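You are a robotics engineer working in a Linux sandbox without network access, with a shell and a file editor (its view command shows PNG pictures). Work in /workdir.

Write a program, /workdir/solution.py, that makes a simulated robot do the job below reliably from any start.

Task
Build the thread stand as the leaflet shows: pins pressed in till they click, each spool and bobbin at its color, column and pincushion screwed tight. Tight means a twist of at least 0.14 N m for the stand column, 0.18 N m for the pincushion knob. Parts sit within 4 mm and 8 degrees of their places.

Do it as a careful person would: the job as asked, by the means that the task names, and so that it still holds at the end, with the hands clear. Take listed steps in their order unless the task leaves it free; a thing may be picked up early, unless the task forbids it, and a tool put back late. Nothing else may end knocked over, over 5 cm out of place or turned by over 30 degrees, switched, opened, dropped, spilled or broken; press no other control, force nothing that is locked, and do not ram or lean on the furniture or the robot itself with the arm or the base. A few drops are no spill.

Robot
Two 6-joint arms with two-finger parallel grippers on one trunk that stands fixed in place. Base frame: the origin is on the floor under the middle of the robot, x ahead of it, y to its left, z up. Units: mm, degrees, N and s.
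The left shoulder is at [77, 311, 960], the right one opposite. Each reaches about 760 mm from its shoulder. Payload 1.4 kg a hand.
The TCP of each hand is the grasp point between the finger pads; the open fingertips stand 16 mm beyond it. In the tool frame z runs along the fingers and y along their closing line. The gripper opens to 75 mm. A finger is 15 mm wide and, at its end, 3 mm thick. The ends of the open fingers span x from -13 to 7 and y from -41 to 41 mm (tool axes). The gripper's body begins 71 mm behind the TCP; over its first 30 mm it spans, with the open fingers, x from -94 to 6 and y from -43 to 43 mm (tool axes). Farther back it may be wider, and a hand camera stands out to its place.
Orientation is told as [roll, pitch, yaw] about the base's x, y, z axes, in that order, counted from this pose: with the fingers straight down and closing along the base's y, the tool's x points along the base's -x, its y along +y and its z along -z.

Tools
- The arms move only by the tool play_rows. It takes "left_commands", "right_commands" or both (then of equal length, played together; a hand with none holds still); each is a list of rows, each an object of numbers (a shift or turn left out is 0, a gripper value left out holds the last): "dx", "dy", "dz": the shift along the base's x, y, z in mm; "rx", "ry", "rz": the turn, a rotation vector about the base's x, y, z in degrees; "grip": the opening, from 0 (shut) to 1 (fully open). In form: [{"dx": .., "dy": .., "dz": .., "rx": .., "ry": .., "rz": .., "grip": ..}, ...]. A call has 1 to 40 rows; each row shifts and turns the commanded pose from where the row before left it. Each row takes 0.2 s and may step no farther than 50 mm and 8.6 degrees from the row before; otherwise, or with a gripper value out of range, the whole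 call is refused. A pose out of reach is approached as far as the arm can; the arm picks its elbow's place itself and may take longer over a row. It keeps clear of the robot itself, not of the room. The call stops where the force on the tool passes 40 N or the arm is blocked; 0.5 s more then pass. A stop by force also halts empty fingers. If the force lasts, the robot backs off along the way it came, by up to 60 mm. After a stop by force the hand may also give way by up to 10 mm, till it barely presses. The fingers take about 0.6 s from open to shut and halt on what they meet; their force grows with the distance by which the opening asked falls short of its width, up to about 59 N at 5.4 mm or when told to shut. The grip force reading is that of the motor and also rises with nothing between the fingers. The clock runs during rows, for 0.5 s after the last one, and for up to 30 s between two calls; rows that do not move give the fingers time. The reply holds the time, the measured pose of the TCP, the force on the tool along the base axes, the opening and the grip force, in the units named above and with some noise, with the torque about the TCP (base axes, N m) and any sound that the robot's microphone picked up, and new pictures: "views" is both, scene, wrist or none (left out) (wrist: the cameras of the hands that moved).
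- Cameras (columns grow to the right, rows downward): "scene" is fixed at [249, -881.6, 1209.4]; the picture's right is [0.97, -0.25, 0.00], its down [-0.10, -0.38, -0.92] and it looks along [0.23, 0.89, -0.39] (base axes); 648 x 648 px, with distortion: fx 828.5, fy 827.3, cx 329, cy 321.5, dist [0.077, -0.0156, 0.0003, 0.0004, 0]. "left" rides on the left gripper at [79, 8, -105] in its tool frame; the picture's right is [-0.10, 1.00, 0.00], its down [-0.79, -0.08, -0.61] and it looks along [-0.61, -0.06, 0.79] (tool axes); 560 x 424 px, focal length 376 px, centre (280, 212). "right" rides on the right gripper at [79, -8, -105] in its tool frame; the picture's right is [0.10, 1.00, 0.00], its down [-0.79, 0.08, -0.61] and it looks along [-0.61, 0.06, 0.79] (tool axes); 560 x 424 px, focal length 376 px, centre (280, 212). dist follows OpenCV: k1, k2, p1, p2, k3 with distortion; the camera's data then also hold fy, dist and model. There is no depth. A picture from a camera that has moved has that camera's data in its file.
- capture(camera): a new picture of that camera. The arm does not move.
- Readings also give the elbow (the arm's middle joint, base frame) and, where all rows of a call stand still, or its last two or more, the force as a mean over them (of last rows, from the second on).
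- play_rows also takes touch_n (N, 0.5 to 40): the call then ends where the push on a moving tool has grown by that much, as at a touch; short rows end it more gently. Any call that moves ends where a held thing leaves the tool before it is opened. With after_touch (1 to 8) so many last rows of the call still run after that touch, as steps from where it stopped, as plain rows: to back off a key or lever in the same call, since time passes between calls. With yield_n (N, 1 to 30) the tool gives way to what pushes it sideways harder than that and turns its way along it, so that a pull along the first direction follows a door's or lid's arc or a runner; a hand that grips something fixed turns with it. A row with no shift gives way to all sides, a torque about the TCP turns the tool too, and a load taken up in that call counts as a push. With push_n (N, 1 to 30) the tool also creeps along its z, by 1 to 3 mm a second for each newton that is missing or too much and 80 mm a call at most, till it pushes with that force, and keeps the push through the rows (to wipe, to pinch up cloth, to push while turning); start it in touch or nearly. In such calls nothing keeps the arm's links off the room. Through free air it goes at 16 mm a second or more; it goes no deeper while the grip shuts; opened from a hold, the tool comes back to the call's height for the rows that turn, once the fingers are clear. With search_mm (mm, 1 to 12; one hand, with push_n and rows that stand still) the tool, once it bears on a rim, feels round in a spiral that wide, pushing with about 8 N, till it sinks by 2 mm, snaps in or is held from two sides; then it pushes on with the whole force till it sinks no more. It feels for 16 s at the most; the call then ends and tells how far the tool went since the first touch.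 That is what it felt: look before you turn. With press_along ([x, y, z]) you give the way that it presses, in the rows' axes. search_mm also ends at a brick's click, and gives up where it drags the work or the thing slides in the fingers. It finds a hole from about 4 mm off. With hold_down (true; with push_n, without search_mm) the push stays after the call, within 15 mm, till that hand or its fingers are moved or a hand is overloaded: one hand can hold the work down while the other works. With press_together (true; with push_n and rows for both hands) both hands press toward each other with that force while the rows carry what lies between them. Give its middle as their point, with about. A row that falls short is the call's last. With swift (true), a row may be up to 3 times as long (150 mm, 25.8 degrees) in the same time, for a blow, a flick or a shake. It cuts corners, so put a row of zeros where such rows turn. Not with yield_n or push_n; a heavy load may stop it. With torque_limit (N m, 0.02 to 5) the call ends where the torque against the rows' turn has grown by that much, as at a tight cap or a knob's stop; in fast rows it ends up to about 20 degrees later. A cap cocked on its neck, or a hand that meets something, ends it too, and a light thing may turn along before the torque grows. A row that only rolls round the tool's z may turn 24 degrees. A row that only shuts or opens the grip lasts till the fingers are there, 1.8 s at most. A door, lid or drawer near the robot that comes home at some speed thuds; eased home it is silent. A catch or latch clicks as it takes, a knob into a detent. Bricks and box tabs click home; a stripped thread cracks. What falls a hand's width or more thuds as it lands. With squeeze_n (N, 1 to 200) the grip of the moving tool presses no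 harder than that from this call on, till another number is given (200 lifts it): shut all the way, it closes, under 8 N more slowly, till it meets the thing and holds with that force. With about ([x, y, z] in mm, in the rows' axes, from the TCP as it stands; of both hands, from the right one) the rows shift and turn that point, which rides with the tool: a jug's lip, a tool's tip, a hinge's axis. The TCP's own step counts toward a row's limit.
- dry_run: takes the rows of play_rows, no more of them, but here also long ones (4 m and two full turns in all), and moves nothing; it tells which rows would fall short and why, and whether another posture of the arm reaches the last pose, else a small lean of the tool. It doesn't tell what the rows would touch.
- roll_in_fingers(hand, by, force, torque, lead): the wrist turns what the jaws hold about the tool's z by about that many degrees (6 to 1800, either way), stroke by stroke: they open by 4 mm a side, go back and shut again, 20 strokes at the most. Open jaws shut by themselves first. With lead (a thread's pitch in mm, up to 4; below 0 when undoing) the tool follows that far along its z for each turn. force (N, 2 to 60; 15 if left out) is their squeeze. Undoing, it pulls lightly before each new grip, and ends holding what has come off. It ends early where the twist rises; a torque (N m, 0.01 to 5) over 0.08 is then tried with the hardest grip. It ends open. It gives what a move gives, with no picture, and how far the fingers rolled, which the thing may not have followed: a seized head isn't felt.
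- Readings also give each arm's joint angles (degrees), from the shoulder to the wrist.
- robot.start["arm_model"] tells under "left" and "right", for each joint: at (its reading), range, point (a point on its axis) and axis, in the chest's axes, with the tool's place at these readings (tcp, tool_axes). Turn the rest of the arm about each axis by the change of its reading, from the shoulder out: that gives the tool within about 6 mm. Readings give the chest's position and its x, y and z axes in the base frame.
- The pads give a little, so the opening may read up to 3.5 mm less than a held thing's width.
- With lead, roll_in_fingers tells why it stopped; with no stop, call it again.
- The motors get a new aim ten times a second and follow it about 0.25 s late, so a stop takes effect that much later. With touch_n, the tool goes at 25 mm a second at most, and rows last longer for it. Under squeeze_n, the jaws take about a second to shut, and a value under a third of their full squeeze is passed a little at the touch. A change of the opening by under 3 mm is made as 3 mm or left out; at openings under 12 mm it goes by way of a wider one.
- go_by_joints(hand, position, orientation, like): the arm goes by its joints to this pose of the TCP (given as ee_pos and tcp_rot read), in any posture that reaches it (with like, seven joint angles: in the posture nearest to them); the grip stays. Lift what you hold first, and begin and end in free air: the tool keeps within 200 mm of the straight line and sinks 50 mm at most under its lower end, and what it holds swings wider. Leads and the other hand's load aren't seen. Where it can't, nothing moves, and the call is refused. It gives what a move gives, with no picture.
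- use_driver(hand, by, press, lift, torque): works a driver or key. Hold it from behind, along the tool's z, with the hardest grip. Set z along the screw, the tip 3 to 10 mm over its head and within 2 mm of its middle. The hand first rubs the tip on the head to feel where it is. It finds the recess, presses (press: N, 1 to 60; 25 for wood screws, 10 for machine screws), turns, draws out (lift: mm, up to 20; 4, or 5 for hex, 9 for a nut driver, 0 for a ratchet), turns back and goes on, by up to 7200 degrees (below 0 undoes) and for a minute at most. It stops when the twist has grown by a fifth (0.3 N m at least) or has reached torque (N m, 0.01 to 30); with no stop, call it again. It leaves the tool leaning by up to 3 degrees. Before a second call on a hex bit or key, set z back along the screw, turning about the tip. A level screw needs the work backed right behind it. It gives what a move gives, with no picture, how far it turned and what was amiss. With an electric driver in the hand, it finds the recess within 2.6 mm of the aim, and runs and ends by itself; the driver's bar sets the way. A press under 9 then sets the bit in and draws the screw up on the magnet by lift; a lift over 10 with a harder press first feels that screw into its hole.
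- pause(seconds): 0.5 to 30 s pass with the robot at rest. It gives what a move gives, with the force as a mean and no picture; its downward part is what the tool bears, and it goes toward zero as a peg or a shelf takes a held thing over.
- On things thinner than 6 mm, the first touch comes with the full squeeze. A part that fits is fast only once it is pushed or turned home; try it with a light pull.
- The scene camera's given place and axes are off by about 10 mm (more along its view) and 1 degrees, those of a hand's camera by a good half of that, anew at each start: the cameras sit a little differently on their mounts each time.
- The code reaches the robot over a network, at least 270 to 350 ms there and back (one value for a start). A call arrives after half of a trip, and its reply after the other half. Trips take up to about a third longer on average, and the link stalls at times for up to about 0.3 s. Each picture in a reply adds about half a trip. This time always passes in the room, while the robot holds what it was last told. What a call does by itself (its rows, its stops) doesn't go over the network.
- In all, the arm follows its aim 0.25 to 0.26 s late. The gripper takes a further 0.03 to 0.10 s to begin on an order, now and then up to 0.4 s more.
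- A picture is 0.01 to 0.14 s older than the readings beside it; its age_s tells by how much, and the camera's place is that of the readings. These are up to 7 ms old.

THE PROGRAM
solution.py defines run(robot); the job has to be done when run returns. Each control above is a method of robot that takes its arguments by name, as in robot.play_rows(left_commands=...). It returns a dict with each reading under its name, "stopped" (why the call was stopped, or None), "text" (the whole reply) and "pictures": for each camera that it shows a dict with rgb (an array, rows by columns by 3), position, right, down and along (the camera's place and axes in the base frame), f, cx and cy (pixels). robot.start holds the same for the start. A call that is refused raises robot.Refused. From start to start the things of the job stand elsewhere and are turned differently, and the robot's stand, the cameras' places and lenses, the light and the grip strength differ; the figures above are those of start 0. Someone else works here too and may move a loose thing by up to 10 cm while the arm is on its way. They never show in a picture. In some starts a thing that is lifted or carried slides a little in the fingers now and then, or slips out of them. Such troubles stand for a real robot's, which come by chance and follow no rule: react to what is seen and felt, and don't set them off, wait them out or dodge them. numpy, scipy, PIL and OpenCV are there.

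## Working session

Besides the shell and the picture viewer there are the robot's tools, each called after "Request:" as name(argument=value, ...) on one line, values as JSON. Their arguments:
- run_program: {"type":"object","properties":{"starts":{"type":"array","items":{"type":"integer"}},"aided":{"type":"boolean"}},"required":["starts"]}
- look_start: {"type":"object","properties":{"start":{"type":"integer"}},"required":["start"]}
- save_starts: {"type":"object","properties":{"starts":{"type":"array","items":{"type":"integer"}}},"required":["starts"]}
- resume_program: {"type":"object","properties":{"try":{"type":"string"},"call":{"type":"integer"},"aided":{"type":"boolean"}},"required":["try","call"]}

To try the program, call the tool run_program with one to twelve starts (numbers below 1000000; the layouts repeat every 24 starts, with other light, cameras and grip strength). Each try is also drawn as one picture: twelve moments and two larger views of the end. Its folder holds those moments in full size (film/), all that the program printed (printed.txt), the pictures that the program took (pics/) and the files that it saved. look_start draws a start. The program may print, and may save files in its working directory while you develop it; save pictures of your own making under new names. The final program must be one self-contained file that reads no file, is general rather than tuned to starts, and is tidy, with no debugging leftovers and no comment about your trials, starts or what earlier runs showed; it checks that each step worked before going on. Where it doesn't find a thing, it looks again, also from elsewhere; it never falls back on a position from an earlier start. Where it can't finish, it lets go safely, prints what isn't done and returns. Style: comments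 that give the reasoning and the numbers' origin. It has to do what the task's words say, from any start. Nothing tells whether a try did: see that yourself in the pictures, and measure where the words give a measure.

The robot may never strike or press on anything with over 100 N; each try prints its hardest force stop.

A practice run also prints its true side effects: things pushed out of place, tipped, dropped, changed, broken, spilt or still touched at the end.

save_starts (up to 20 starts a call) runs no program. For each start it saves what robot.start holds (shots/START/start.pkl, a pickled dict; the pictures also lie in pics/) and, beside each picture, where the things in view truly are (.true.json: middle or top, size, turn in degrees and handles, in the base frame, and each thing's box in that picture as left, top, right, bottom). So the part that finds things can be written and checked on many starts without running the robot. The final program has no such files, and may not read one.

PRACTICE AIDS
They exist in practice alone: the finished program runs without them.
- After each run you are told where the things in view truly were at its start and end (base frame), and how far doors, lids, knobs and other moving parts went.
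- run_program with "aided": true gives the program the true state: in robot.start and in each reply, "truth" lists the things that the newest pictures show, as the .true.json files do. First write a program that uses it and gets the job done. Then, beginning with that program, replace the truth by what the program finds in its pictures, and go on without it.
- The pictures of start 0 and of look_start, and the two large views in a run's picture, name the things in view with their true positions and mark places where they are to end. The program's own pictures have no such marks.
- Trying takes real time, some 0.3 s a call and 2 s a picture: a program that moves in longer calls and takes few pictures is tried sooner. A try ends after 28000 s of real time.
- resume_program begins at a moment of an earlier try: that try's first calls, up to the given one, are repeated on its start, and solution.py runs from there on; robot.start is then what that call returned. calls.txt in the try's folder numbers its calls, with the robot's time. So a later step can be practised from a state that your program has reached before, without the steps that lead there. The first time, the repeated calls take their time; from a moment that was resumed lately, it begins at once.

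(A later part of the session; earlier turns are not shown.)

```bash
cd /workdir; cat src/70_table.py; cat src/60_calibrate.py
```

```text
# ---------------------------------------------------------------------------
# The table and what is on it. Pictures laid onto a level agree on a material
# only where it truly is at that height; shapes are then tried at such spots.
# ---------------------------------------------------------------------------

MAP_X, MAP_Y = np.meshgrid(*(corner + CELL * np.arange(size) for corner, size in zip(MAP_CORNER, MAP_SIZE)))
# The pins stand in a rack, with their feet 4 mm over its board.
RACK_FLOOR, RACK_TOP = 762.0, 778.0
# For each shape: the tilts (degrees) that it can rest at, its tell-tale material, and the
# levels at which that shows. A bobbin may also lean on a board's edge.
SIGNS = {DISH: [((0, 180), TEAL, (761,))],
         CUSHION: [((0, 65, 87, 107), PINK, (765, 778, 791))],
         COLUMN: [((0,), WOOD, (800, 825, 845)), ((90,), WOOD, (758, 770))],
         PIN: [((0,), WARM_SPOT, (800, 810, 820, 830)), ((90,), WARM_SPOT, (753,)),
               ((90,), WARM_SPOT, (761,))],
         THIMBLE: [((0, 180), GREY_SPOT, (779,)), ((0, 94, 180), GREY_SPOT, (759, 767))]}
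SIGNS.update({SPOOLS[name]: [((0, 90), colour, (764, 772))] for name, colour in COLOURS.items()})
SIGNS.update({BOBBINS[name]: [((0, 35, 90), colour, (760,))] for name, colour in COLOURS.items()})


def votes(views, material, levels):
    """For each cell of the map, the share of the pictures that show a material; near ones count more."""
    hits, seen = 0.0, 0.25 * len(levels)
    for view in views:
        weight = np.minimum(1, 350 / np.sqrt((MAP_X - view.eye[0]) ** 2 + (MAP_Y - view.eye[1]) ** 2
                                             + (TABLE - view.eye[2]) ** 2)) ** 3
        for z in levels:
            labels = from_above(view, z)
            hits += weight * (labels & material > 0) * (labels & HIDDEN == 0)
            seen += weight * (labels & HIDDEN == 0)
    return (hits / seen).astype(np.float32)


def cell_of(points):
    """Row and column on the map."""
    cells = np.clip((points[..., :2] - MAP_CORNER) / CELL + 0.5, 0, np.array(MAP_SIZE) - 1).astype(int)
    return cells[..., 1], cells[..., 0]


def cells_from(p):
    return np.hypot(MAP_X - p[0], MAP_Y - p[1])


def opened(mask, cells):
    """A mask without what is narrower than so many cells."""
    return cv2.morphologyEx(mask.astype(np.uint8), cv2.MORPH_OPEN, np.ones((cells, cells), np.uint8))


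def rectangles(mask, least_area):
    """A mask of the rectangles round the larger blobs of another."""
    filled = np.zeros(mask.shape, np.uint8)
    for outline in cv2.findContours(mask, cv2.RETR_EXTERNAL, cv2.CHAIN_APPROX_NONE)[0]:
        if cv2.contourArea(outline) * CELL ** 2 > least_area:
            cv2.fillConvexPoly(filled, np.round(cv2.boxPoints(cv2.minAreaRect(outline))).astype(np.int32), 1)
    return filled > 0


def room_in(mask):
    """How far (mm) each cell is from the nearest one outside a mask."""
    return CELL * cv2.distanceTransform(mask.astype(np.uint8), cv2.DIST_L2, 5).clip(0, 1000)


def resting(shape, place, ground, tilt=0.0, bearing=0.0):
    return Thing(shape, at_height(place, ground + shape.rest_height(tilt)), rot_z(bearing) @ rot_y(tilt))


def merit(thing):
    """Edges found speak for a fit, and those that should be there but are not against it."""
    return thing.evidence - 0.3 * thing.in_sight


class Table:
    """The ground, the base with what has been fitted to it, and the parts that lie loose."""

    def __init__(self, base, views):
        fixed = [Thing(STUD, at_height(UP, (BASE.height + STUD.height) / 2), np.eye(3)),
                 Thing(PEG, at_height(SITES["peg"], (BASE.height + PEG.height) / 2), np.eye(3))]
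        self.base, self.loose = Thing(BaseShape(fixed), base.p, base.R), []
        off_base = cells_from(base.p) > BASE.radius + 9
        # A board is about 245 by 185 mm.
        wood = (votes(views, BOARD, (BOARD_TOP,)) > 0.55) & off_base
        boards = rectangles(opened(wood, 4), 15000)
        self.level = np.where(boards, BOARD_TOP, TABLE)
        self.relief = cv2.dilate(self.level, np.ones((3, 3), np.uint8))
        # The top is the hull of the pale area round the base and the boards. Its front edge is
        # where that area mostly ends before the base, since the floor may be pale in places.
        pale = opened(votes(views, PALE, (TABLE,)) > 0.8, 9)
        blobs = cv2.connectedComponents(pale | (room_in(off_base & ~boards) < 12).astype(np.uint8))[1]
        area = (blobs == blobs[cell_of(base.p)]).astype(np.uint8)
        front = np.median(MAP_X[0, area[abs(MAP_Y[:, 0] - base.p[1]) < 200].argmax(1)])
        self.top = (cv2.fillConvexPoly(area, cv2.convexHull(cv2.findNonZero(area)), 1) > 0) & (MAP_X > front)
        self.inland = room_in(self.top)
        # Bare ground shows neither the boards' little pegs nor anything else.
        self.bare = np.where(boards, wood, pale > 0) & self.top
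        # The leaflet's easel stands behind all this and leans back.
        self.easel = max(base.p[0] + BASE.radius + 8, MAP_X[boards].max(initial=0) + 25)

    def mark_rack(self):
        """The rack is 28 mm wide and runs under the standing pins."""
        cells = [cell_of(thing.p)[::-1] for thing in self.loose if thing.shape is PIN and abs(thing.axis[2]) > 0.9]
        for one, other in itertools.product(np.array(cells).tolist(), repeat=2):
            cv2.line(self.relief, one, other, RACK_TOP, 10)

    def fitted(self):
        return [part.carried(self.base.p, self.base.R) for part in self.base.shape.parts]

    def things(self):
        return [self.base] + self.fitted() + self.loose

    # -- Room for the hand

    def on_base(self, points):
        return ((points[:, :2] - self.base.p[:2]) ** 2).sum(1) < (BASE.radius + 3) ** 2

    def ground_under(self, points):
        return np.where(self.on_base(points), BASE_TOP + DISC_RISE, self.relief[cell_of(points)])

    def headroom(self, points):
        """How far points are over the ground, and off the easel and the robot's own stand."""
        x, _, z = points.T
        # The stand's slab reaches to x = 160 and z = 890.
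        return min((z - self.ground_under(points)).min(), (self.easel + 0.45 * (z - TABLE) - x).min() + 25,
                   np.maximum(x - 190, z - 920).min())

    def elbow_room(self, p, R, opening, things, enough=12.0):
        """How far the hand is from some things, or `enough` if it is at least that."""
        if not things:
            return enough
        middles = hand_distance((np.array([thing.p for thing in things]) - p) @ R, opening)
        near = [thing.surface() for thing, gap in zip(things, middles) if gap < thing.shape.size + enough]
        return min(enough, hand_distance((np.vstack(near) - p) @ R, opening).min()) if near else enough

    # -- Finding things

    def grounds(self, place, shape=None, tilt=0.0):
        """The heights that a thing may rest on near a place. A pin stands only in its rack."""
        if shape is PIN and math.sin(tilt) < 0.1:
            return [RACK_FLOOR]
        ring = place + 15 * np.array([heading(a) for a in np.arange(8) * 45 * DEG])
        return np.unique(np.where(self.on_base(ring), BASE_TOP, self.level[cell_of(ring)])).tolist()

    def spots(self, size, material, levels, views, count):
        """Where the pictures agree on a blob of a material, known things aside.

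        Blobs count by their flatter curvature, so that edges do not; those far from the boards count less.
        """
        share = votes(views, material, levels)
        for thing in self.things():
            for z in levels:
                share[thing.distance(np.dstack([MAP_X, MAP_Y, np.full(MAP_X.shape, z)])) < 4] = 0
        spread = max(0.6 * size, 3) / CELL
        share = cv2.GaussianBlur(share, (0, 0), spread)
        xx, yy, xy = (cv2.Sobel(share, -1, *order) / 4 for order in ((2, 0), (0, 2), (1, 1)))
        score = -spread ** 2 * ((xx + yy) / 2 + np.hypot((xx - yy) / 2, xy)) * self.top
        score /= 1 + (room_in(self.level == TABLE) / 150) ** 2
        spots = []
        while len(spots) < count and score.max() > 0.008:
            cell = np.unravel_index(score.argmax(), score.shape)
            spots.append(np.array([MAP_X[cell], MAP_Y[cell], np.mean(levels)]))
            score[cells_from(spots[-1]) < max(size, 10) + 6] = 0
        return spots

    def hides(self, p, eye):
        """Whether a known thing stands between a point and an eye."""
        return any(thing.covers(p[None], eye)[0] and thing.distance(p) > 3 for thing in self.things())

    def plausible(self, thing, others=()):
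        """Whether a thing is on the table, and not where a known thing is."""
        return self.inland[cell_of(thing.p)] > 9 and all(other.distance(thing.p) > 0.6 * thing.shape.radius + 2
                                                         for other in [*self.things(), *others])

    def recognise(self, shape, tilts, spot, views):
        """The pose of a shape near a spot that best explains the nearest pictures of it."""
        views = [view for view in views
                 if not view.labels_at(view.project(spot)) & HIDDEN and not self.hides(spot, view.eye)]
        views = sorted(views, key=lambda view: norm(view.eye - spot))[:6]
        if not views:
            return None
        others = [thing for thing in self.things() if apart(thing.p, spot) < 200]
        guesses = []
        for tilt in np.array(sorted(tilts)) * DEG:
            upright = math.sin(tilt) < 0.1
            turns = 1 if upright else 8 if shape.reversible and tilt > 80 * DEG else 16
            span = 8 + (shape.radius if upright else shape.size) * 0.5
            tried = [search(resting(shape, spot, ground, tilt, k * 22.5 * DEG), views[:4], (span, span),
                            others=others) for ground in self.grounds(spot, shape, tilt) for k in range(turns)]
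            guesses += sorted(tried, key=lambda thing: -thing.evidence)[:3]
        fits = [fit(guess, views, (4, 4, 2), (8, 8, 12), (5, 4, 3, 2), others=others) for guess in guesses]
        return max(fits, key=merit)

    def candidates(self, shape, views, count=5, undisturbed=False):
        """Where the pictures may show a shape that is not known yet, the likeliest first."""
        fits = [self.recognise(shape, tilts, spot, views)
                for tilts, material, levels in SIGNS[shape][:1 if undisturbed and shape in (PIN, COLUMN) else None]
                for spot in self.spots(shape.size if tilts == (90,) else shape.radius, material, levels, views, count)]
        found = []
        for thing in sorted(filter(None, fits), key=merit, reverse=True):
            if thing.support > 0.3 and self.plausible(thing, found):
                found.append(thing)
        return found


# ---------------------------------------------------------------------------
# Calibration: the base is the target, since it is flat, level and well marked.
# ---------------------------------------------------------------------------

# The part of the table that is searched, as a map with cells of 3 mm.
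CELL, MAP_CORNER, MAP_SIZE = 3.0, np.array([220.0, -720.0]), (190, 480)


def from_above(view, z):
    """A picture's labels laid onto the level at height z (rows along y, columns along x)."""
    camera = np.array([[view.f, 0, view.centre[0]], [0, view.f, view.centre[1]], [0, 0, 1]])
    level = np.array([[CELL, 0, 0], [0, CELL, 0], at_height(MAP_CORNER, z) - view.eye]).T
    homography = camera @ view.axes.T @ level
    labels = cv2.warpPerspective(view.labels, homography, MAP_SIZE, borderValue=HIDDEN,
                                 flags=cv2.INTER_NEAREST | cv2.WARP_INVERSE_MAP)
    depth = homography[2]
    behind = np.add.outer(np.arange(MAP_SIZE[1]) * depth[1], np.arange(MAP_SIZE[0]) * depth[0]) + depth[2] < 20
    labels[behind] = HIDDEN
    return labels


def spot_base(view):
    """The base's rough pose in one picture: where the discs' colours best match their ring."""
    labels = from_above(view, BASE_TOP)
    labels[labels & HIDDEN > 0] = 0
    maps = {name: np.pad(cv2.blur((labels & bit > 0).astype(np.float32), (11, 11)), 30)
            for name, bit in COLOURS.items()}
    wood = cv2.blur((labels & WOOD > 0).astype(np.float32), (25, 25))
    best = (0, None, None)
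    for yaw in np.arange(36) * 10 * DEG:
        score = wood.copy()
        for name, colour in maps.items():
            x, y = 30 + np.round(rot_z(yaw) @ SITES[name] / CELL).astype(int)[:2]
            score += np.sqrt(np.maximum(colour[y:y + MAP_SIZE[1], x:x + MAP_SIZE[0]], 0))
        _, top, _, cell = cv2.minMaxLoc(score)
        if top > best[0]:
            best = (top, cell, yaw)
    if best[0] < 2.8:
        return None
    return Thing(BASE, at_height(MAP_CORNER + CELL * np.array(best[1]), BASE_TOP - BASE.height / 2), rot_z(best[2]))


def finger_apexes(views):
    """The pixels of the open fingers' apexes. Only the fingers are dark in all pictures."""
    brightest = cv2.GaussianBlur(np.max([view.image.mean(2) for view in views], axis=0), (0, 0), 0.6)
    p, R = views[0].tool
    apexes = []
    for side in (-1, 1):
        u, v = views[0].project(p + R @ ((FINGER_APEX + [0, views[0].opening / 2, 0]) * [1, side, 1])).astype(int)
        window = cv2.resize(brightest[v - 60:v + 90, u - 70:u + 70], None, fx=4, fy=4)
        dark = window < (np.percentile(window, 5) + np.percentile(window, 70)) / 2
        _, blobs, sizes, _ = cv2.connectedComponentsWithStats(dark.astype(np.uint8))
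        finger = blobs == 1 + sizes[1:, cv2.CC_STAT_AREA].argmax()
        # The apex is the first row that is 2 pixels wide; its middle is read 3 pixels on.
        row = np.argmax(finger.sum(1) >= 8)
        column = np.flatnonzero(finger[row + 12]).mean()
        apexes.append((np.array([column, row]) + 0.5) / 4 - 0.5 + [u - 70, v - 60])
    return np.array(apexes)


class Calibration:
    """Sightings of the base from many postures, and the errors of the arms that explain them."""

    def __init__(self, arms):
        self.arms, self.apexes, self.sightings, self.base = arms, {}, [], None

    def add_fingers(self, views):
        self.apexes[views[0].arm] = (views[0], finger_apexes(views))

    def add(self, view):
        """Measure the base's full pose before the camera; False if too little of it shows."""
        rough = spot_base(view)
        if rough is None:
            return False
        base = fit(rough, [view], (30, 30, 40), (8, 8, 10), reaches=(14, 10, 6, 3, 2, 2))
        if base.support < 0.6 or base.evidence < 120:
            return False
        self.sightings.append((view, (base.p - view.eye) @ view.axes, view.axes.T @ base.R))
        if self.base is None:
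            self.base = base
        return True

    def misses(self, arm, errors, place):
        """What is left unexplained of one arm's sightings, in units of their noise."""
        p, R = at_height(place, BASE_TOP - BASE.height / 2), rot_z(place[2])
        misses = [(errors - ERROR_MEAN) / ERROR_SPREAD]
        for view, seen_at, seen_as in self.sightings:
            if view.arm is arm:
                eye, axes = view.camera(errors)[1]
                misses += [((p - eye) @ axes - seen_at) / 0.35, turn_of(axes @ seen_as @ R.T) / (0.15 * DEG)]
        if arm in self.apexes:
            view, pixels = self.apexes[arm]
            shift, axes = arm.lens(errors)
            for side, pixel in zip((-1, 1), pixels):
                local = ((FINGER_APEX + [0, view.opening / 2, 0]) * [1, side, 1] - shift) @ axes
                misses.append((local[:2] / local[2] * view.f + view.centre - pixel) / 0.4)
        return np.concatenate(misses)

    def solve(self):
        """Fit both arms' errors and the base's place; returns the typical miss in noise units."""
        count = len(ERROR_MEAN)

        def split(x):
            return [x[3 + i * count:3 + (i + 1) * count] * ERROR_SPREAD for i in range(len(self.arms))]

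        def all_misses(x):
            return np.concatenate([self.misses(arm, e, x[:3]) for arm, e in zip(self.arms, split(x))])

        place = np.zeros(3) if self.base is None else [*self.base.p[:2], math.atan2(*self.base.R[1::-1, 0])]
        x = np.r_[place, np.concatenate([arm.errors / ERROR_SPREAD for arm in self.arms])]
        # A plain fit comes near; a robust one then sets aside a sighting that went wrong.
        for loss in ("linear", "cauchy"):
            x = least_squares(all_misses, x, loss=loss, f_scale=3, x_scale="jac", max_nfev=8).x
        for arm, errors in zip(self.arms, split(x)):
            arm.errors = errors
        if self.base is not None:
            self.base = Thing(BASE, at_height(x, BASE_TOP - BASE.height / 2), rot_z(x[2]))
        return float(np.sqrt(np.mean(all_misses(x) ** 2)))
```

```bash
cd /workdir; cat src/75_plan.py
```

```text
# ---------------------------------------------------------------------------
# Planning: how to hold a part, where to set it down between, and how to get there
# ---------------------------------------------------------------------------

# For each shape: heights over its foot at which it can be gripped, how far from the TCP
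# toward the fingers' ends that may be, its width there, and how much it may lean when it
# is set down (degrees; less than half of what would tip it over).
GRIPS = {COLUMN: ((88,), (0, 8), 24.8, None), PIN: ((61,), (0, 13), 5.0, None),
         THIMBLE: ((13,), (5, 10, 12), 17.0, 15), DISH: ((10.5,), (11,), 4.0, 0),
         CUSHION: ((26,), (3, 9), 43.0, 8), STUD: ((8,), (10, 12), 7.8, None)}
GRIPS.update({shape: ((34, 25), (0, 7), 27.0, 13) for shape in SPOOLS.values()})
GRIPS.update({shape: ((7.5,), (10, 12), 20.0, 25) for shape in BOBBINS.values()})
# Open fingers leave this much on each side of a part.
GAP = 7.0
# One move more is worth this much in the costs below, where 1 is a slight drawback.
DETOUR = 3.0
# With the TCP this high, the fingers pass over a spool or the pincushion that has been moved unseen.
OVERHEAD = 835.0


class Grasp:
    """The hand's pose in a part's frame. It leans by `lean`, camera side down."""

    def __init__(self, shape, lean, height, depth, side=0.0):
        self.lean, self.width = lean, GRIPS[shape][2]
        self.opening = self.width + 2 * GAP
        # The finger in the dish stands along a chord, and widens toward its back.
        self.pad = np.array([-3.0 if side else 0.0, 0.0, depth])
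        self.R = tool_rotation(0, lean)
        self.p = np.array([0.0, side, height - shape.height / 2]) - self.R @ self.pad
        self.cost = 0.04 * depth + 0.3 * (height != GRIPS[shape][0][0])

    def hand(self, thing, rise=0.0):
        return thing.p + thing.R @ self.p + rise * UP, thing.R @ self.R

    def part(self, shape):
        """The part in the tool frame."""
        return Thing(shape, -self.p @ self.R, self.R.T)

    def as_seen(self, held):
        """This grasp as it has turned out, from the part's pose in the tool frame."""
        grasp = copy.copy(self)
        grasp.p, grasp.R = -held.p @ held.R, held.R.T
        return grasp


@functools.lru_cache(None)
def grasps_of(shape):
    """All grasps that leave the part itself free. The dish is too wide, so its wall is taken."""
    heights, depths = GRIPS[shape][:2]
    grasps = [Grasp(shape, lean * DEG, *rest) for lean in range(-54, 67, 6)
              for rest in itertools.product(heights, depths, (-37.0, 37.0) if shape is DISH else (0.0,))]
    return [grasp for grasp in grasps if hand_distance((shape.surface - grasp.p) @ grasp.R, grasp.opening).min() > 1]


class Hold:
    """An arm that grips a thing; the thing's frame is spun about its axis to face the hand.
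    The hand comes from, and leaves to, `rise` mm straight above."""

    def __init__(self, arm, grasp, thing, rise, cost):
        self.arm, self.grasp, self.thing, self.rise, self.cost = arm, grasp, thing, rise, cost


class Seat:
    """A part's place on the base: the site, the height of its foot there, and the height
    at which that foot meets the hole or spike that takes it."""

    def __init__(self, shape, site, foot, entry):
        self.shape, self.site, self.foot, self.entry = shape, site, foot, entry

    def part(self):
        """The seated part in the base's frame."""
        middle = self.foot + self.shape.height / 2 - (BASE_TOP - BASE.height / 2)
        return Thing(self.shape, at_height(self.site, middle), np.eye(3))

    def on(self, base):
        return self.part().carried(base.p, base.R)


def strain(q):
    """Grows as joints near the ends of their ranges, where no room is left to correct."""
    slack = np.minimum(q - JOINT_LOW, JOINT_HIGH - q)
    return (np.maximum(1 - slack / (12 * DEG), 0) ** 2).sum() * 1.5 + 0.15 * (q[4:] ** 2).sum()


def aims(arm, target, distances, azimuths, tilts, rolls):
    """For each way to turn the hand (degrees), its (joint angles, eye) that see a target from these distances."""
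    outward = math.atan2(*(target - arm.root)[1::-1])
    # The fingers leave the picture free between 8 and 31 degrees from the tool's z.
    ray = np.array([-math.sin(21 * DEG), 0, math.cos(21 * DEG)])
    for azimuth, tilt, roll in itertools.product(azimuths, tilts, rolls):
        R = tool_rotation(outward + azimuth * DEG, tilt * DEG, roll * DEG)
        eyes = [target - R @ ray * distance for distance in distances]
        yield [(q, eye) for eye in eyes if (q := arm.joints_for(eye - R @ arm.lens()[0], R)) is not None]


class Planner:
    def __init__(self, arms, table):
        self.arms, self.table = arms, table

    # -- Holds

    def cost(self, arm, grasp, thing, rise, obstacles):
        """What speaks against a hand's way down to a thing, or None if it cannot be done."""
        p, R = grasp.hand(thing)
        # Fingers may come very near the ground, since touching it does no harm. The body may not.
        corners = p + hand_corners(grasp.opening) @ R.T
        low = min(self.table.headroom(corners[:32]), self.table.headroom(corners[32:]) - 4)
        if low < (-1 if thing.shape is PIN else 0.5):
            return None
        down = arm.joints_for(p, R)
        up = None if down is None else arm.joints_for(p + rise * UP, R)
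        if up is None:
            return None
        room = 12.0
        for height in np.linspace(0, rise, int(rise / 25) + 2):
            room = min(room, self.table.elbow_room(p + height * UP, R, grasp.opening, obstacles))
            if room < 3:
                return None
        return (max(strain(down), strain(up)) + 4 * (1 - room / 12) ** 2 + 0.6 * max(0, 1 - low / 3)
                + self.blindness(arm, p + 0.5 * rise * UP, R, thing.p, obstacles))

    def blindness(self, arm, p, R, target, obstacles):
        """Grows with the share of a target's surroundings that other things hide from the camera."""
        points = target + np.array([(0, 0, 0), (0, 0, 18), (9, 0, 9), (-9, 0, 9), (0, 9, 9), (0, -9, 9)])
        eye, hidden = p + R @ arm.lens()[0], np.zeros(6, bool)
        for thing in obstacles:
            if 30 < apart(thing.p, target) < 170 and thing.shape is not PIN:
                hidden |= thing.covers(points, eye)
        return 3 * hidden.mean()

    def obstacles(self, thing):
        return [other for other in self.table.fitted() + self.table.loose
                if apart(other.p, thing.p) < 330 and (other.shape is not thing.shape or norm(other.p - thing.p) > 1)]

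    def hold(self, arm, grasp, thing, rise=None, leans=(0.0,)):
        """The best way for an arm to hold a thing by a grasp, or None.

        With leans, the thing stands tilted on its rim instead, to be set down so.
        """
        obstacles, best = self.obstacles(thing), None
        tilt = angle(thing.axis, UP)
        outward = math.atan2(*(thing.p - arm.root)[1::-1])
        bearing = math.atan2(*thing.axis[1::-1]) if math.sin(tilt) > 0.02 else outward
        frames = [rot_z(bearing) @ rot_y(tilt)]
        if thing.shape.reversible and tilt > 45 * DEG:
            frames.append(frames[0] @ rot_x(math.pi))
        top = thing.p[2] + thing.shape.rest_height(math.pi - tilt)
        for frame, lean, spin in itertools.product(frames, leans, np.arange(-180, 180, 12) * DEG):
            spun = Thing(thing.shape, thing.p, frame @ rot_z(spin) @ rot_y(lean))
            if (spun.R @ grasp.R)[2, 2] > -0.25:
                continue
            spun.p[2] += thing.shape.rest_height(abs(lean)) - thing.shape.rest_height(0)
            # The fingers' ends are 16 mm beyond the TCP, and start 12 mm over the thing.
            height = rise or max(28, top + 28 - grasp.hand(spun)[0][2])
            cost = self.cost(arm, grasp, spun, height, obstacles)
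            if cost is not None and (best is None or cost + 3 * abs(lean) < best.cost):
                best = Hold(arm, grasp, spun, height, cost + 3 * abs(lean))
        return best

    def seated(self, arm, grasp, seat):
        """A hold of a part at its seat. The camera best sees both with a lean near 20 degrees."""
        if grasp.lean < -13 * DEG and seat.shape not in (PIN, COLUMN):
            return None
        hold = self.hold(arm, grasp, seat.on(self.table.base), rise=seat.entry - seat.foot + 25)
        if hold:
            hold.cost += ((grasp.lean - 20 * DEG) / (22 * DEG)) ** 2
        return hold

    # -- Routes

    def free_places(self, arm, thing, count):
        """Places on bare, level ground that an arm reaches with ease, well off other things."""
        room = np.minimum(room_in(self.table.bare & (self.table.relief == self.table.level)), self.table.inland - 25)
        for other in self.table.things():
            if other is not thing:
                room = np.minimum(room, cells_from(other.p) - (other.shape.size if other.axis[2] < 0.9
                                                               else other.shape.radius) - 12)
        need = thing.shape.size + 4
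        score = np.minimum(room - need, 25) - 0.25 * abs(cells_from(arm.root) - 375) - 0.02 * cells_from(thing.p)
        score[room < need] = -np.inf
        places = []
        while len(places) < count and score.max() > -np.inf:
            cell = np.unravel_index(score.argmax(), score.shape)
            places.append(np.array([MAP_X[cell], MAP_Y[cell], self.table.level[cell]]))
            score[cells_from(places[-1]) < 90] = -np.inf
        return places

    def route(self, thing, seats):
        """The first move on the best way of a thing to one of some seats: (pick, put, seat).

        If no one grasp serves both ends, the thing is set down between, upright or lying
        another way round, and the seat is None.
        """
        shape = thing.shape
        limit = GRIPS[shape][3]
        pick = functools.lru_cache(None)(self.hold)
        seated = functools.lru_cache(None)(self.seated)

        @functools.lru_cache(None)
        def put(arm, grasp, rest):
            return self.hold(arm, grasp, rest, leans=np.unique([-limit, 0, limit]) * DEG if rest.axis[2] > 0.9 else (0.0,))

        def moves(start, finish, ends):
            found = []
            for arm, grasp in itertools.product(self.arms, grasps_of(shape)):
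                first = pick(arm, grasp, start) if apart(start.p, arm.root) < 720 else None
                found += [(first.cost + last.cost + grasp.cost, first, last, end)
                          for end in (ends if first else ()) if (last := finish(arm, grasp, end))]
            return sorted(found, key=lambda move: move[0])

        places = [place for arm in self.arms for place in self.free_places(arm, thing, 3)]
        places.sort(key=lambda place: apart(place, thing.p))
        upright = [] if limit is None else [resting(shape, place, place[2]) for place in places]
        tilt = {THIMBLE: 94, CUSHION: 65}.get(shape, 90) * DEG
        lying = [resting(shape, place, place[2], tilt, bearing * DEG) for place in places[:3] if shape is not DISH
                 for bearing in range(0, 180 if shape.reversible else 360, 30)]

        @functools.lru_cache(None)
        def best(start, detours):
            """(cost, pick, put, seat) of the cheapest way found with so many detours at most."""
            ways = moves(start, seated, seats)[:1]
            for rest in (upright + lying) * (detours > 0):
                if ways and ways[0][0] < (DETOUR + 1.5) * (1 if rest.axis[2] > 0.9 and len(ways) == 1 else 2):
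                    break
                for cost, first, last, _ in moves(start, put, [rest])[:1] if rest is not start else ():
                    if onward := best(rest, detours - 1):
                        ways = sorted(ways + [(cost + DETOUR + onward[0], first, last, None)], key=lambda way: way[0])
            return ways[0] if ways else None

        way = best(thing, 1) or best(thing, 2)
        if way is None:
            raise Trouble(f"there is no way to bring the {shape.name} to its place")
        return way[1:]

    def stroke(self, arm, thing):
        """The hold that begins an arm's longest clockwise turn of an upright thing, and that angle."""
        obstacles, best = self.obstacles(thing), (-np.inf, None, 0.0)
        outward = math.atan2(*(thing.p - arm.root)[1::-1])
        step = 6 * DEG
        for grasp in grasps_of(thing.shape):
            if not 5 * DEG < grasp.lean < 50 * DEG:
                continue
            run = []
            for spin in outward + np.arange(-20, 21) * step:
                spun = Thing(thing.shape, thing.p, rot_z(spin))
                cost = self.cost(arm, grasp, spun, 12, obstacles)
                run = [] if cost is None or cost > 2.2 else run + [cost]
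                # A steep hand turns the part with its roll joint, which keeps the axis steadiest.
                sweep = min(len(run) - 1, 22) * step
                worth = sweep - 0.8 * grasp.lean - 0.3 * grasp.cost - 0.2 * np.mean(run[-23:] or [0])
                if sweep > 0 and worth > best[0] and self.cost(arm, grasp, spun, 45, obstacles) is not None:
                    best = (worth, Hold(arm, grasp, spun, 45, -worth), sweep)
        return best[1:]

    def nearer_base(self):
        """The handiest place to which the base can slide straight over bare table."""
        table, base = self.table, self.table.base
        room = room_in(table.relief == TABLE)
        for thing in table.loose:
            room = np.minimum(room, cells_from(thing.p) - thing.shape.size)
        # Both arms work best at about 430 mm; a part 30 mm off the rim leaves room for fingers.
        cost = (sum(np.maximum(cells_from(arm.root) - 430, 0) ** 2 for arm in self.arms) / 2) ** 0.5
        cost += 0.1 * cells_from(base.p) + np.maximum(BASE.radius + 30 - room, 0)
        cost[(table.inland < BASE.radius + 25) | (room < BASE.radius + 5)] = np.inf
        for index in np.argsort(cost, axis=None)[:4000:3]:
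            place = np.array([MAP_X.flat[index], MAP_Y.flat[index], base.p[2]])
            way = np.linspace(base.p, place, 30)
            if cost.flat[index] < np.inf and room[cell_of(way)].min() > min(BASE.radius + 4, room[cell_of(base.p)] - 1):
                return place
        return base.p

    # -- Ways through the air

    def leeway(self, arm, q, opening, held=None):
        """How far the hand and what it holds are from everything, up to 25 mm."""
        p, R = arm.pose_at(q)
        things = self.table.fitted() + self.table.loose
        room = min(self.table.headroom(p + hand_corners(round(opening)) @ R.T),
                   self.table.elbow_room(p, R, opening, things, 25))
        if held is not None:
            held = held.carried(p, R)
            points = held.surface()[::3]
            room = min([room, self.table.headroom(points)]
                       + [thing.distance(points).min() for thing in things
                          if norm(thing.p - held.p) < thing.shape.size + held.shape.size + 25])
        return room

    def way(self, arm, goal, held=None):
        """A line of joint angles to a goal, raised at the shoulder as far as it takes to pass over things."""
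        start, best = arm.q, (-np.inf, None)
        ends = [(arm.pose_at(q)[0], self.leeway(arm, q, arm.opening, held)) for q in (start, goal)]
        for lifts in sorted(itertools.product((0, 3, 7, 12, 20, 30), repeat=2), key=sum):
            corners = np.array([start, start, goal, goal])
            corners[1:3, 1] = np.maximum(corners[1:3, 1] - np.array(lifts) * DEG, JOINT_LOW[1])
            # A curve like the one that the lagging arm makes of these corners.
            s = np.linspace(0, 1, int(abs(np.diff(corners, axis=0)).max(1).sum() / (2 * DEG)) + 4)[:, None]
            curve = np.hstack([(1 - s) ** 3, 3 * s * (1 - s) ** 2, 3 * s * s * (1 - s), s ** 3]) @ corners
            slack = np.inf
            for q in curve[1:-1]:
                # Near its ends the way is as tight and as low as they are.
                here = arm.pose_at(q)[0]
                need = min([22] + [room - 2 + 0.2 * norm(here - p) for p, room in ends])
                floor = min([OVERHEAD] + [p[2] - 3 + 0.3 * apart(here, p) for p, _ in ends])
                slack = min(slack, self.leeway(arm, q, arm.opening, held) - need, max(here[2] - floor, -1))
                if slack < best[0]:
                    break
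            if slack >= 0:
                return curve
            if slack > best[0]:
                best = (slack, curve)
        if best[0] < -12:
            raise Trouble(f"the {arm.side} arm finds no free way")
        return best[1]

    def viewpoint(self, arm, target, earlier=(), nearest=170):
        """Joint angles for a near, free look at a target, from another side than earlier views."""
        def cost(option):
            q, eye = option
            sides = [angle(eye - target, view.eye - target) for view in earlier]
            return (norm(eye - target) / 60 + strain(q) + 0.4 * norm(q - arm.q)
                    + 4 * max(0, 1 - min(sides, default=1) / (45 * DEG))
                    + 2 * self.blindness(arm, *arm.pose_at(q), target, self.table.things()))

        def free(option):
            q = option[0]
            return arm.pose_at(q)[0][2] > OVERHEAD and self.leeway(arm, q, arm.opening, arm.held) > 22

        options = [next(filter(free, distances), None)
                   for distances in aims(arm, target, nearest + np.array([0, 20, 40, 70, 120, 190, 270]),
                                         range(-75, 76, 15), (-12, 0, 15, 30, 45), (0,))]
        if not any(options):
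            raise Trouble(f"the {arm.side} arm cannot look there")
        return min(filter(None, options), key=cost)[0]
```

```bash
cd /workdir; cat src/80_look.py src/85_handle.py
```

```text
# ---------------------------------------------------------------------------
# Looking
# ---------------------------------------------------------------------------

# Poses of the left hand (x, y, z, azimuth, tilt), mirrored for the right one. They pass well
# over the tallest loose part, and together they see that half of the table from all sides.
HOME = (270, 440, 975, 0, 0)
OVERVIEWS = [(280, 400, 980, -30, 15), (400, 400, 920, 60, 15), (400, 300, 980, 60, 15),
             (340, 300, 980, 30, 15), (460, 200, 920, -30, 15), (280, 200, 980, 30, 15),
             (280, 100, 980, 30, 15), (230, 100, 980, 0, 15)]
# The order of the search: what is easily told comes first and is not mistaken for the rest.
PARTS = [DISH, COLUMN, CUSHION, *SPOOLS.values(), *BOBBINS.values(), *[PIN] * len(COLOURS), THIMBLE]


def posture(arm, x, y, z, azimuth, tilt):
    return arm.joints_for(np.array([x, y * arm.sign, z], float),
                          tool_rotation(azimuth * arm.sign * DEG, tilt * DEG), spare=4 * DEG)


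class Eyes:
    """Moves the hands' cameras about and keeps the table's model true."""

    def __init__(self, robot):
        self.arms = [Arm(robot, side) for side in ("left", "right")]
        self.table = self.planner = None

    # -- Getting about. One arm works at a time, and the other waits at home.

    def travel(self, arm, goal, **options):
        if goal is None:
            raise Trouble(f"the {arm.side} arm does not reach that far")
        way = self.planner.way(arm, goal, arm.held) if self.planner else [arm.q, goal]
        arm.follow(paced(way, 170 if arm.held else 250), **options)

    def park(self, arm):
        if abs(arm.q - posture(arm, *HOME)).max() > 6 * DEG:
            self.travel(arm, posture(arm, *HOME))

    def go(self, arm, goal):
        """Bring an arm to a posture and return what it sees from there."""
        for other in self.arms:
            if other is not arm:
                self.park(other)
        self.travel(arm, goal, views="wrist")
        return arm.view()

    def nearest_arm(self, place):
        return min(self.arms, key=lambda arm: apart(arm.root, place))

    def look_at(self, arm, target, count, nearest=170):
        views = []
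        for _ in range(count):
            views.append(self.go(arm, self.planner.viewpoint(arm, target, views, nearest)))
        return views

    def overview(self, arm):
        goals = [posture(arm, *pose) for pose in OVERVIEWS]
        return [self.go(arm, goal) for goal in goals
                if goal is not None and (not self.planner or self.planner.leeway(arm, goal, arm.opening) > 22)]

    # -- The first survey

    def survey(self):
        """Calibrate the arms on the base, then map the table and the parts on it."""
        calibration, views = Calibration(self.arms), []
        self.table = self.planner = None
        for arm in self.arms:
            self.park(arm)
        for arm in self.arms:
            arm.grip(FULL_OPENING)
            seen = self.overview(arm)
            calibration.add_fingers(seen)
            views += seen
        calibration.solve()
        for view in views:
            view.place()
            calibration.add(view)
        for arm in self.arms * 3:
            if sum(view.arm is arm for view, *_ in calibration.sightings) < 6 or len(views) < 28:
                calibration.solve()
                views += self.circle_base(arm, calibration, views)
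        # A sound fit leaves less than the noise that was allowed for.
        if len(calibration.sightings) < 10 or calibration.solve() > 2.5:
            raise Trouble("the arms could not be calibrated on the base")
        for view in views:
            view.place()
        self.table = Table(calibration.base, views)
        self.planner = Planner(self.arms, self.table)
        self.list_parts(views)
        # The pins are too thin to be sure of from afar, and the hands are to work between them.
        pins = [thing.p for thing in self.table.loose if thing.shape is PIN]
        if pins:
            rack = np.median(pins, axis=0)
            self.list_parts(views + self.look_at(self.nearest_arm(rack), rack, 3, 270))
        self.table.mark_rack()

    def list_parts(self, views):
        self.table.loose = []
        for shape in dict.fromkeys(PARTS):
            count = PARTS.count(shape)
            self.table.loose += self.table.candidates(shape, views, count + 5, undisturbed=True)[:count]

    def circle_base(self, arm, calibration, views):
        """Six looks at the base in postures as unlike as can be, which tells the joints' errors apart."""
        rough = calibration.base or next(filter(None, map(spot_base, views)), None)
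        if rough is None:
            raise Trouble("the base is nowhere to be seen")
        target, options = at_height(rough.p, BASE_TOP), []
        for distances in aims(arm, target, range(260, 460, 30), range(-45, 46, 15), (0, 15, 30, 45),
                              (-45, -20, 0, 20, 45)):
            options += [(q, eye) for q, eye in distances if min(arm.pose_at(q)[0][2], eye[2] - 10) > 905][:1]
        used = [view.motors for view in views if view.arm is arm and norm(view.eye - target) < 470] + [arm.q]
        goals, seen = [], []
        for _ in range(min(6, len(options))):
            goals.append(max(options, key=lambda option: min(norm(option[0] - q) for q in used + goals)
                             / norm(option[1] - target))[0])
        while goals:
            seen.append(self.go(arm, goals.pop(int(np.argmin([norm(q - arm.q) for q in goals])))))
            calibration.add(seen[-1])
        return seen

    # -- Keeping track of the base and the parts

    def sight_base(self, view):
        """The base's pose as this very picture shows it, which the table's model then follows."""
        base, others = self.table.base, list(self.table.loose)
        if view.arm.held:
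            others.append(view.arm.held.carried(*view.tool))
        others = [thing for thing in others if apart(thing.p, base.p) < 200]

        def fitted(guess):
            return fit(guess, [view], (4, 4, 1.5), (0.4, 0.4, 5), (6, 4, 3, 2), others=others)

        seen = fitted(search(base, [view], (7, 7), others=others))
        if seen.support < 0.55:
            # It has been turned or moved.
            tried = [search(Thing(base.shape, rough.p, rot_z(yaw * DEG)), [view], (22, 22), others=others)
                     for rough in filter(None, (base, spot_base(view))) for yaw in range(0, 360, 8)]
            seen = max([seen, *map(fitted, sorted(tried, key=lambda thing: -thing.evidence)[:4])], key=merit)
        if seen.support < 0.42 or seen.evidence < 40:
            raise Trouble("the base is not where it was")
        self.table.base = Thing(base.shape, at_height(seen.p, base.p[2]), rot_z(math.atan2(*seen.R[1::-1, 0])))
        return seen

    def find_base(self):
        for arm, nearest in itertools.product(sorted(self.arms, key=lambda arm: not arm.held), (280, 380)):
            try:
                return self.sight_base(self.look_at(arm, at_height(self.table.base.p, BASE_TOP), 1, nearest)[0])
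            except Trouble:
                continue
        raise Trouble("the base was lost from sight")

    def refit(self, thing, views):
        """A resting part after new looks at it; its support tells whether it is still there."""
        others = [other for other in self.table.things() if apart(other.p, thing.p) < 200
                  and (other.shape is not thing.shape or apart(other.p, thing.p) > 4)]
        start = search(thing, views, (6, 6), others=others)
        return fit(thing, views, (3, 3, 1), (0.7, 0.7, 4), others=others, start=start)

    def inspect(self, guess):
        """Look at a supposed part from two sides. Returns it, or None, and the pictures."""
        table, shape = self.table, guess.shape
        if guess not in table.loose:
            table.loose.append(guess)
        views = self.look_at(self.nearest_arm(guess.p), guess.p, 2)
        table.loose.remove(guess)
        for index, neighbour in enumerate(table.loose):
            if apart(neighbour.p, guess.p) < 120 and (seen := self.refit(neighbour, views)).support > 0.55:
                table.loose[index] = seen if seen.evidence > 25 else neighbour
        thing = table.recognise(shape, {tilt for tilts, *_ in SIGNS[shape] for tilt in tilts}, guess.p, views)
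        if thing is None or thing.support < 0.45 or thing.evidence < 25 or not table.plausible(thing):
            return None, views
        # A part that nearly stands or lies flat on the ground does so exactly.
        tilt = angle(thing.axis, UP)
        flat = round(tilt / (90 * DEG)) * 90 * DEG
        if abs(tilt - flat) < 6 * DEG and (shape.reversible or flat != 90 * DEG):
            flat = 0.0 if shape.reversible and flat > 90 * DEG else flat
            rests = [resting(shape, thing.p, ground, flat, math.atan2(*thing.axis[1::-1]))
                     for ground in table.grounds(thing.p, shape, flat)]
            rest = min(rests, key=lambda rest: abs(rest.p[2] - thing.p[2]))
            thing = self.refit(rest, views) if abs(rest.p[2] - thing.p[2]) < 6 else thing
        table.loose.append(thing)
        return thing, views

    def find(self, shape):
        """A loose part of a shape and close pictures of it. If it is not where it was, the
        search goes round that place and then over the whole table."""
        known = sorted((thing for thing in self.table.loose if thing.shape is shape),
                       key=lambda thing: apart(thing.p, self.table.base.p))

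        def guesses():
            yield from known
            for place in [thing.p for thing in known[:1]] + [self.table.base.p]:
                yield from self.table.candidates(shape, self.look_at(self.nearest_arm(place), place, 4, 270))[:2]
            views = [view for arm in self.arms for view in self.overview(arm)]
            yield from self.table.candidates(shape, views, 10)[:5]

        for guess in guesses():
            thing, views = self.inspect(guess)
            if thing:
                return thing, views
        raise Trouble(f"the {shape.name} is nowhere to be seen")


# ---------------------------------------------------------------------------
# Handling: picking up, carrying, setting down
# ---------------------------------------------------------------------------

# Pins and threaded parts take the full grip (200 lifts the limit); the light ones need little.
HARD_GRIP, LIGHT_GRIP = 200, 18


def hand_for(held, R, target, rise=0.0):
    """The pose, turned as little as can be from R, that brings a held part to a target."""
    R = swing(R @ held.axis, target.axis) @ R
    return target.p + rise * UP - R @ held.p, R


class Hands(Eyes):
    def __init__(self, robot):
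        super().__init__(robot)
        # The grasp in use, and how the part sat in it when that was last known well.
        self.grasp = self.gripped = None

    def reach(self, hold, thing, views=()):
        """Lower the open fingers round a thing, checking on the way that it is still there."""
        arm, grasp = hold.arm, hold.grasp
        arm.grip(grasp.opening)
        views = [view for view in views if view.arm is arm]
        views.append(self.go(arm, arm.joints_for(*grasp.hand(hold.thing, hold.rise))))
        spun = hold.thing
        for rise in (7, 0):
            if self.refit(spun, views[-1:]).support < 0.35:
                raise Trouble(f"the {thing.shape.name} is not where it was")
            spun = self.refit(spun, views)
            if rise:
                arm.line(*grasp.hand(spun, rise), 50, views="wrist")
                views.append(arm.view())
        arm.line(*grasp.hand(spun), 20)
        arm.settle(*grasp.hand(spun), within=1.1, point=grasp.pad, tries=6)
        return spun

    def close(self, arm, grasp, shape):
        arm.grip(0, squeeze_n=HARD_GRIP if shape in (PIN, COLUMN, CUSHION, STUD) else LIGHT_GRIP)
        # The pads give by up to 3.5 mm.
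        if not max(grasp.width - 4.5, 0.8) < arm.opening < grasp.width + 2.5:
            arm.grip(grasp.opening)
            raise Trouble(f"the fingers did not close on the {shape.name}")

    def pick(self, hold, thing, views):
        arm, grasp = hold.arm, hold.grasp
        spun = self.reach(hold, thing, views)
        held = spun.relative(*arm.pose())
        self.close(arm, grasp, thing.shape)
        # Closing centres the part between the pads and squares it with them.
        planned = grasp.part(thing.shape)
        held.p[1] = planned.p[1]
        held.R = swing(held.axis, held.axis * [1, 0, 1]) @ held.R
        arm.held, self.gripped, self.grasp = held, held, grasp
        self.table.loose.remove(thing)
        p, R = arm.pose()
        arm.line(p + hold.rise * UP, R, 35, free=False, views="wrist")
        self.sight_held(arm.view(), carried=True)

    def has_dropped(self, arm):
        return arm.opening < max(self.grasp.width - 6, 0.8)

    def sight_held(self, view, carried=False):
        """Bring the held part's pose in the tool frame up to date with a picture, and return it.

        One picture tells little of its distance, so that stays near what was known before.
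        After a carry, or if it fits badly, it may have slid down or tipped.
        """
        arm, (p, R) = view.arm, view.tool
        guess, pivot = self.gripped.carried(p, R), p + R @ self.grasp.pad
        if self.has_dropped(arm):
            raise Trouble(f"the {guess.shape.name} has slipped out of the fingers")

        def fitted(thing, start=None):
            return fit(thing, [view], (0.6, 0.6, 1.5), (2, 2, 2), (6, 4, 3, 2), pivot=pivot, start=start)

        def slid(thing):
            """The thing slid to where its foot's outline fits clearly better, if there is such a place."""
            outline, slides = thing.outline(view), np.outer(np.arange(-28, 21) / 2, UP)
            foot = (outline[0] - thing.at(0)) @ thing.axis < 4
            scores = view.match([column[foot] for column in outline],
                                view.project(thing.at(0) + slides) - view.project(thing.at(0))).sum(0) / max(foot.sum(), 1)
            clearly = scores.max() > max(0.35, scores[26:31].max() + 0.2)
            return thing.carried(slides[scores.argmax()], np.eye(3)) if clearly else thing

        seen = steady = fitted(guess, arm.held.carried(p, R))
        if carried and (lower := slid(steady)) is not steady:
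            seen = max(fitted(lower), steady, key=lambda thing: thing.support - 0.05 * (thing is steady))
        if seen.support < 0.5:
            # It swings freely about the line between the pads, and rocks a little across it.
            tipped = [slid(guess.relative(pivot, np.eye(3)).carried(pivot, turn(R @ [rock, tilt, 0] * DEG)))
                      for tilt in range(-42, 43, 6) for rock in (-6, -3, 0, 3, 6)]
            tipped.sort(key=lambda thing: -view.agreement(thing.outline(view)))
            seen = max([seen, *map(fitted, tipped[:8])], key=lambda thing: thing.support + 0.15 * (thing is seen))
        if seen.support < 0.3:
            raise Trouble(f"the {guess.shape.name} does not show between the fingers")
        arm.held = seen.relative(p, R)
        if seen is not steady:
            self.gripped = arm.held
        return arm.held

    def bears_at(self, arm, depth):
        """The held part rests on a rim, yet seems that far below it: so it is nearer along the camera's sight."""
        if abs(depth) > 6:
            raise Trouble(f"the {arm.held.shape.name} does not come down where it should")
        sight = arm.held.at(0) - arm.lens()[0]
        arm.held = self.gripped = arm.held.carried(sight * depth / (arm.pose()[1] @ sight)[2], np.eye(3))

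    def carry(self, hold):
        """Bring the held part over its destination. Returns the hand's turn there and its picture."""
        arm = hold.arm
        planned = self.grasp.part(arm.held.shape)
        if norm(arm.held.p - planned.p) > 4 or angle(arm.held.axis, planned.axis) > 6 * DEG:
            hold = self.planner.hold(arm, self.grasp.as_seen(arm.held), hold.thing, hold.rise)
            if hold is None:
                raise Trouble(f"the {arm.held.shape.name} sits too badly in the fingers")
        p, R = hand_for(arm.held, hold.grasp.hand(hold.thing)[1], hold.thing, hold.rise)
        return hold, R, self.go(arm, arm.joints_for(p, R, spare=3 * DEG))

    def let_go(self, arm, rise):
        arm.relax()
        arm.grip(self.grasp.opening)
        arm.held = None
        self.withdraw(arm, rise)

    def withdraw(self, arm, rise):
        """Go straight up as far as the arm reaches, and the rest by the shoulder."""
        (p, R), straight = arm.pose(), rise
        while straight > 5 and arm.joints_for(p + straight * UP, R, spare=3 * DEG) is None:
            straight -= 5
        if straight > 5:
            arm.line(p + straight * UP, R, 50, views="wrist")
        if straight < rise:
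            arm.rise(rise - straight)

    def put(self, hold):
        """Set the held part down on bare ground."""
        arm = hold.arm
        hold, R, view = self.carry(hold)
        # A part that the picture does not show is still set down, by what was known of it.
        with contextlib.suppress(Trouble):
            self.sight_held(view, carried=True)
        held, rest = arm.held, hold.thing
        if self.has_dropped(arm):
            raise Trouble(f"the {held.shape.name} has slipped out of the fingers")
        arm.line(*hand_for(held, R, rest, 5), 35, free=False)
        arm.sink(held.carried(*arm.pose()).p[2] - rest.p[2] + 1.5, 2.5)
        left = held.carried(*arm.pose())
        # A part that leans on its rim rights itself.
        self.table.loose.append(left if left.axis[2] < 0.7 else resting(left.shape, left.at(0), self.table.grounds(left.p)[-1]))
        self.let_go(arm, hold.rise)

    def put_aside(self, arm):
        """Set the held part down in any way that the grasp allows."""
        grasp, thing = self.grasp.as_seen(arm.held), arm.held.carried(*arm.pose())
        for tilt, place in itertools.product((0, 90 * DEG, angle(thing.axis, UP)),
                                             self.planner.free_places(arm, thing, 4)):
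            if tilt == 0 and thing.shape is PIN:
                continue
            holds = [self.planner.hold(arm, grasp, resting(thing.shape, place, place[2], tilt, bearing * DEG))
                     for bearing in range(0, 360 if tilt else 1, 45)]
            if any(holds):
                self.grasp = grasp
                return self.put(min(filter(None, holds), key=lambda hold: hold.cost))
        raise Trouble(f"there is no room to set the {thing.shape.name} down")

    def recover(self):
        """After trouble: get the hands clear and empty."""
        for arm in self.arms:
            if arm.held and self.has_dropped(arm):
                # It has fallen, most likely not far from here.
                self.table.loose.append(resting(arm.held.shape, arm.pose()[0], TABLE))
                arm.held = None
            for _ in range(4):
                if self.planner.leeway(arm, arm.q, arm.opening, arm.held) < 10:
                    self.withdraw(arm, 30)
            if arm.held:
                self.put_aside(arm)
```

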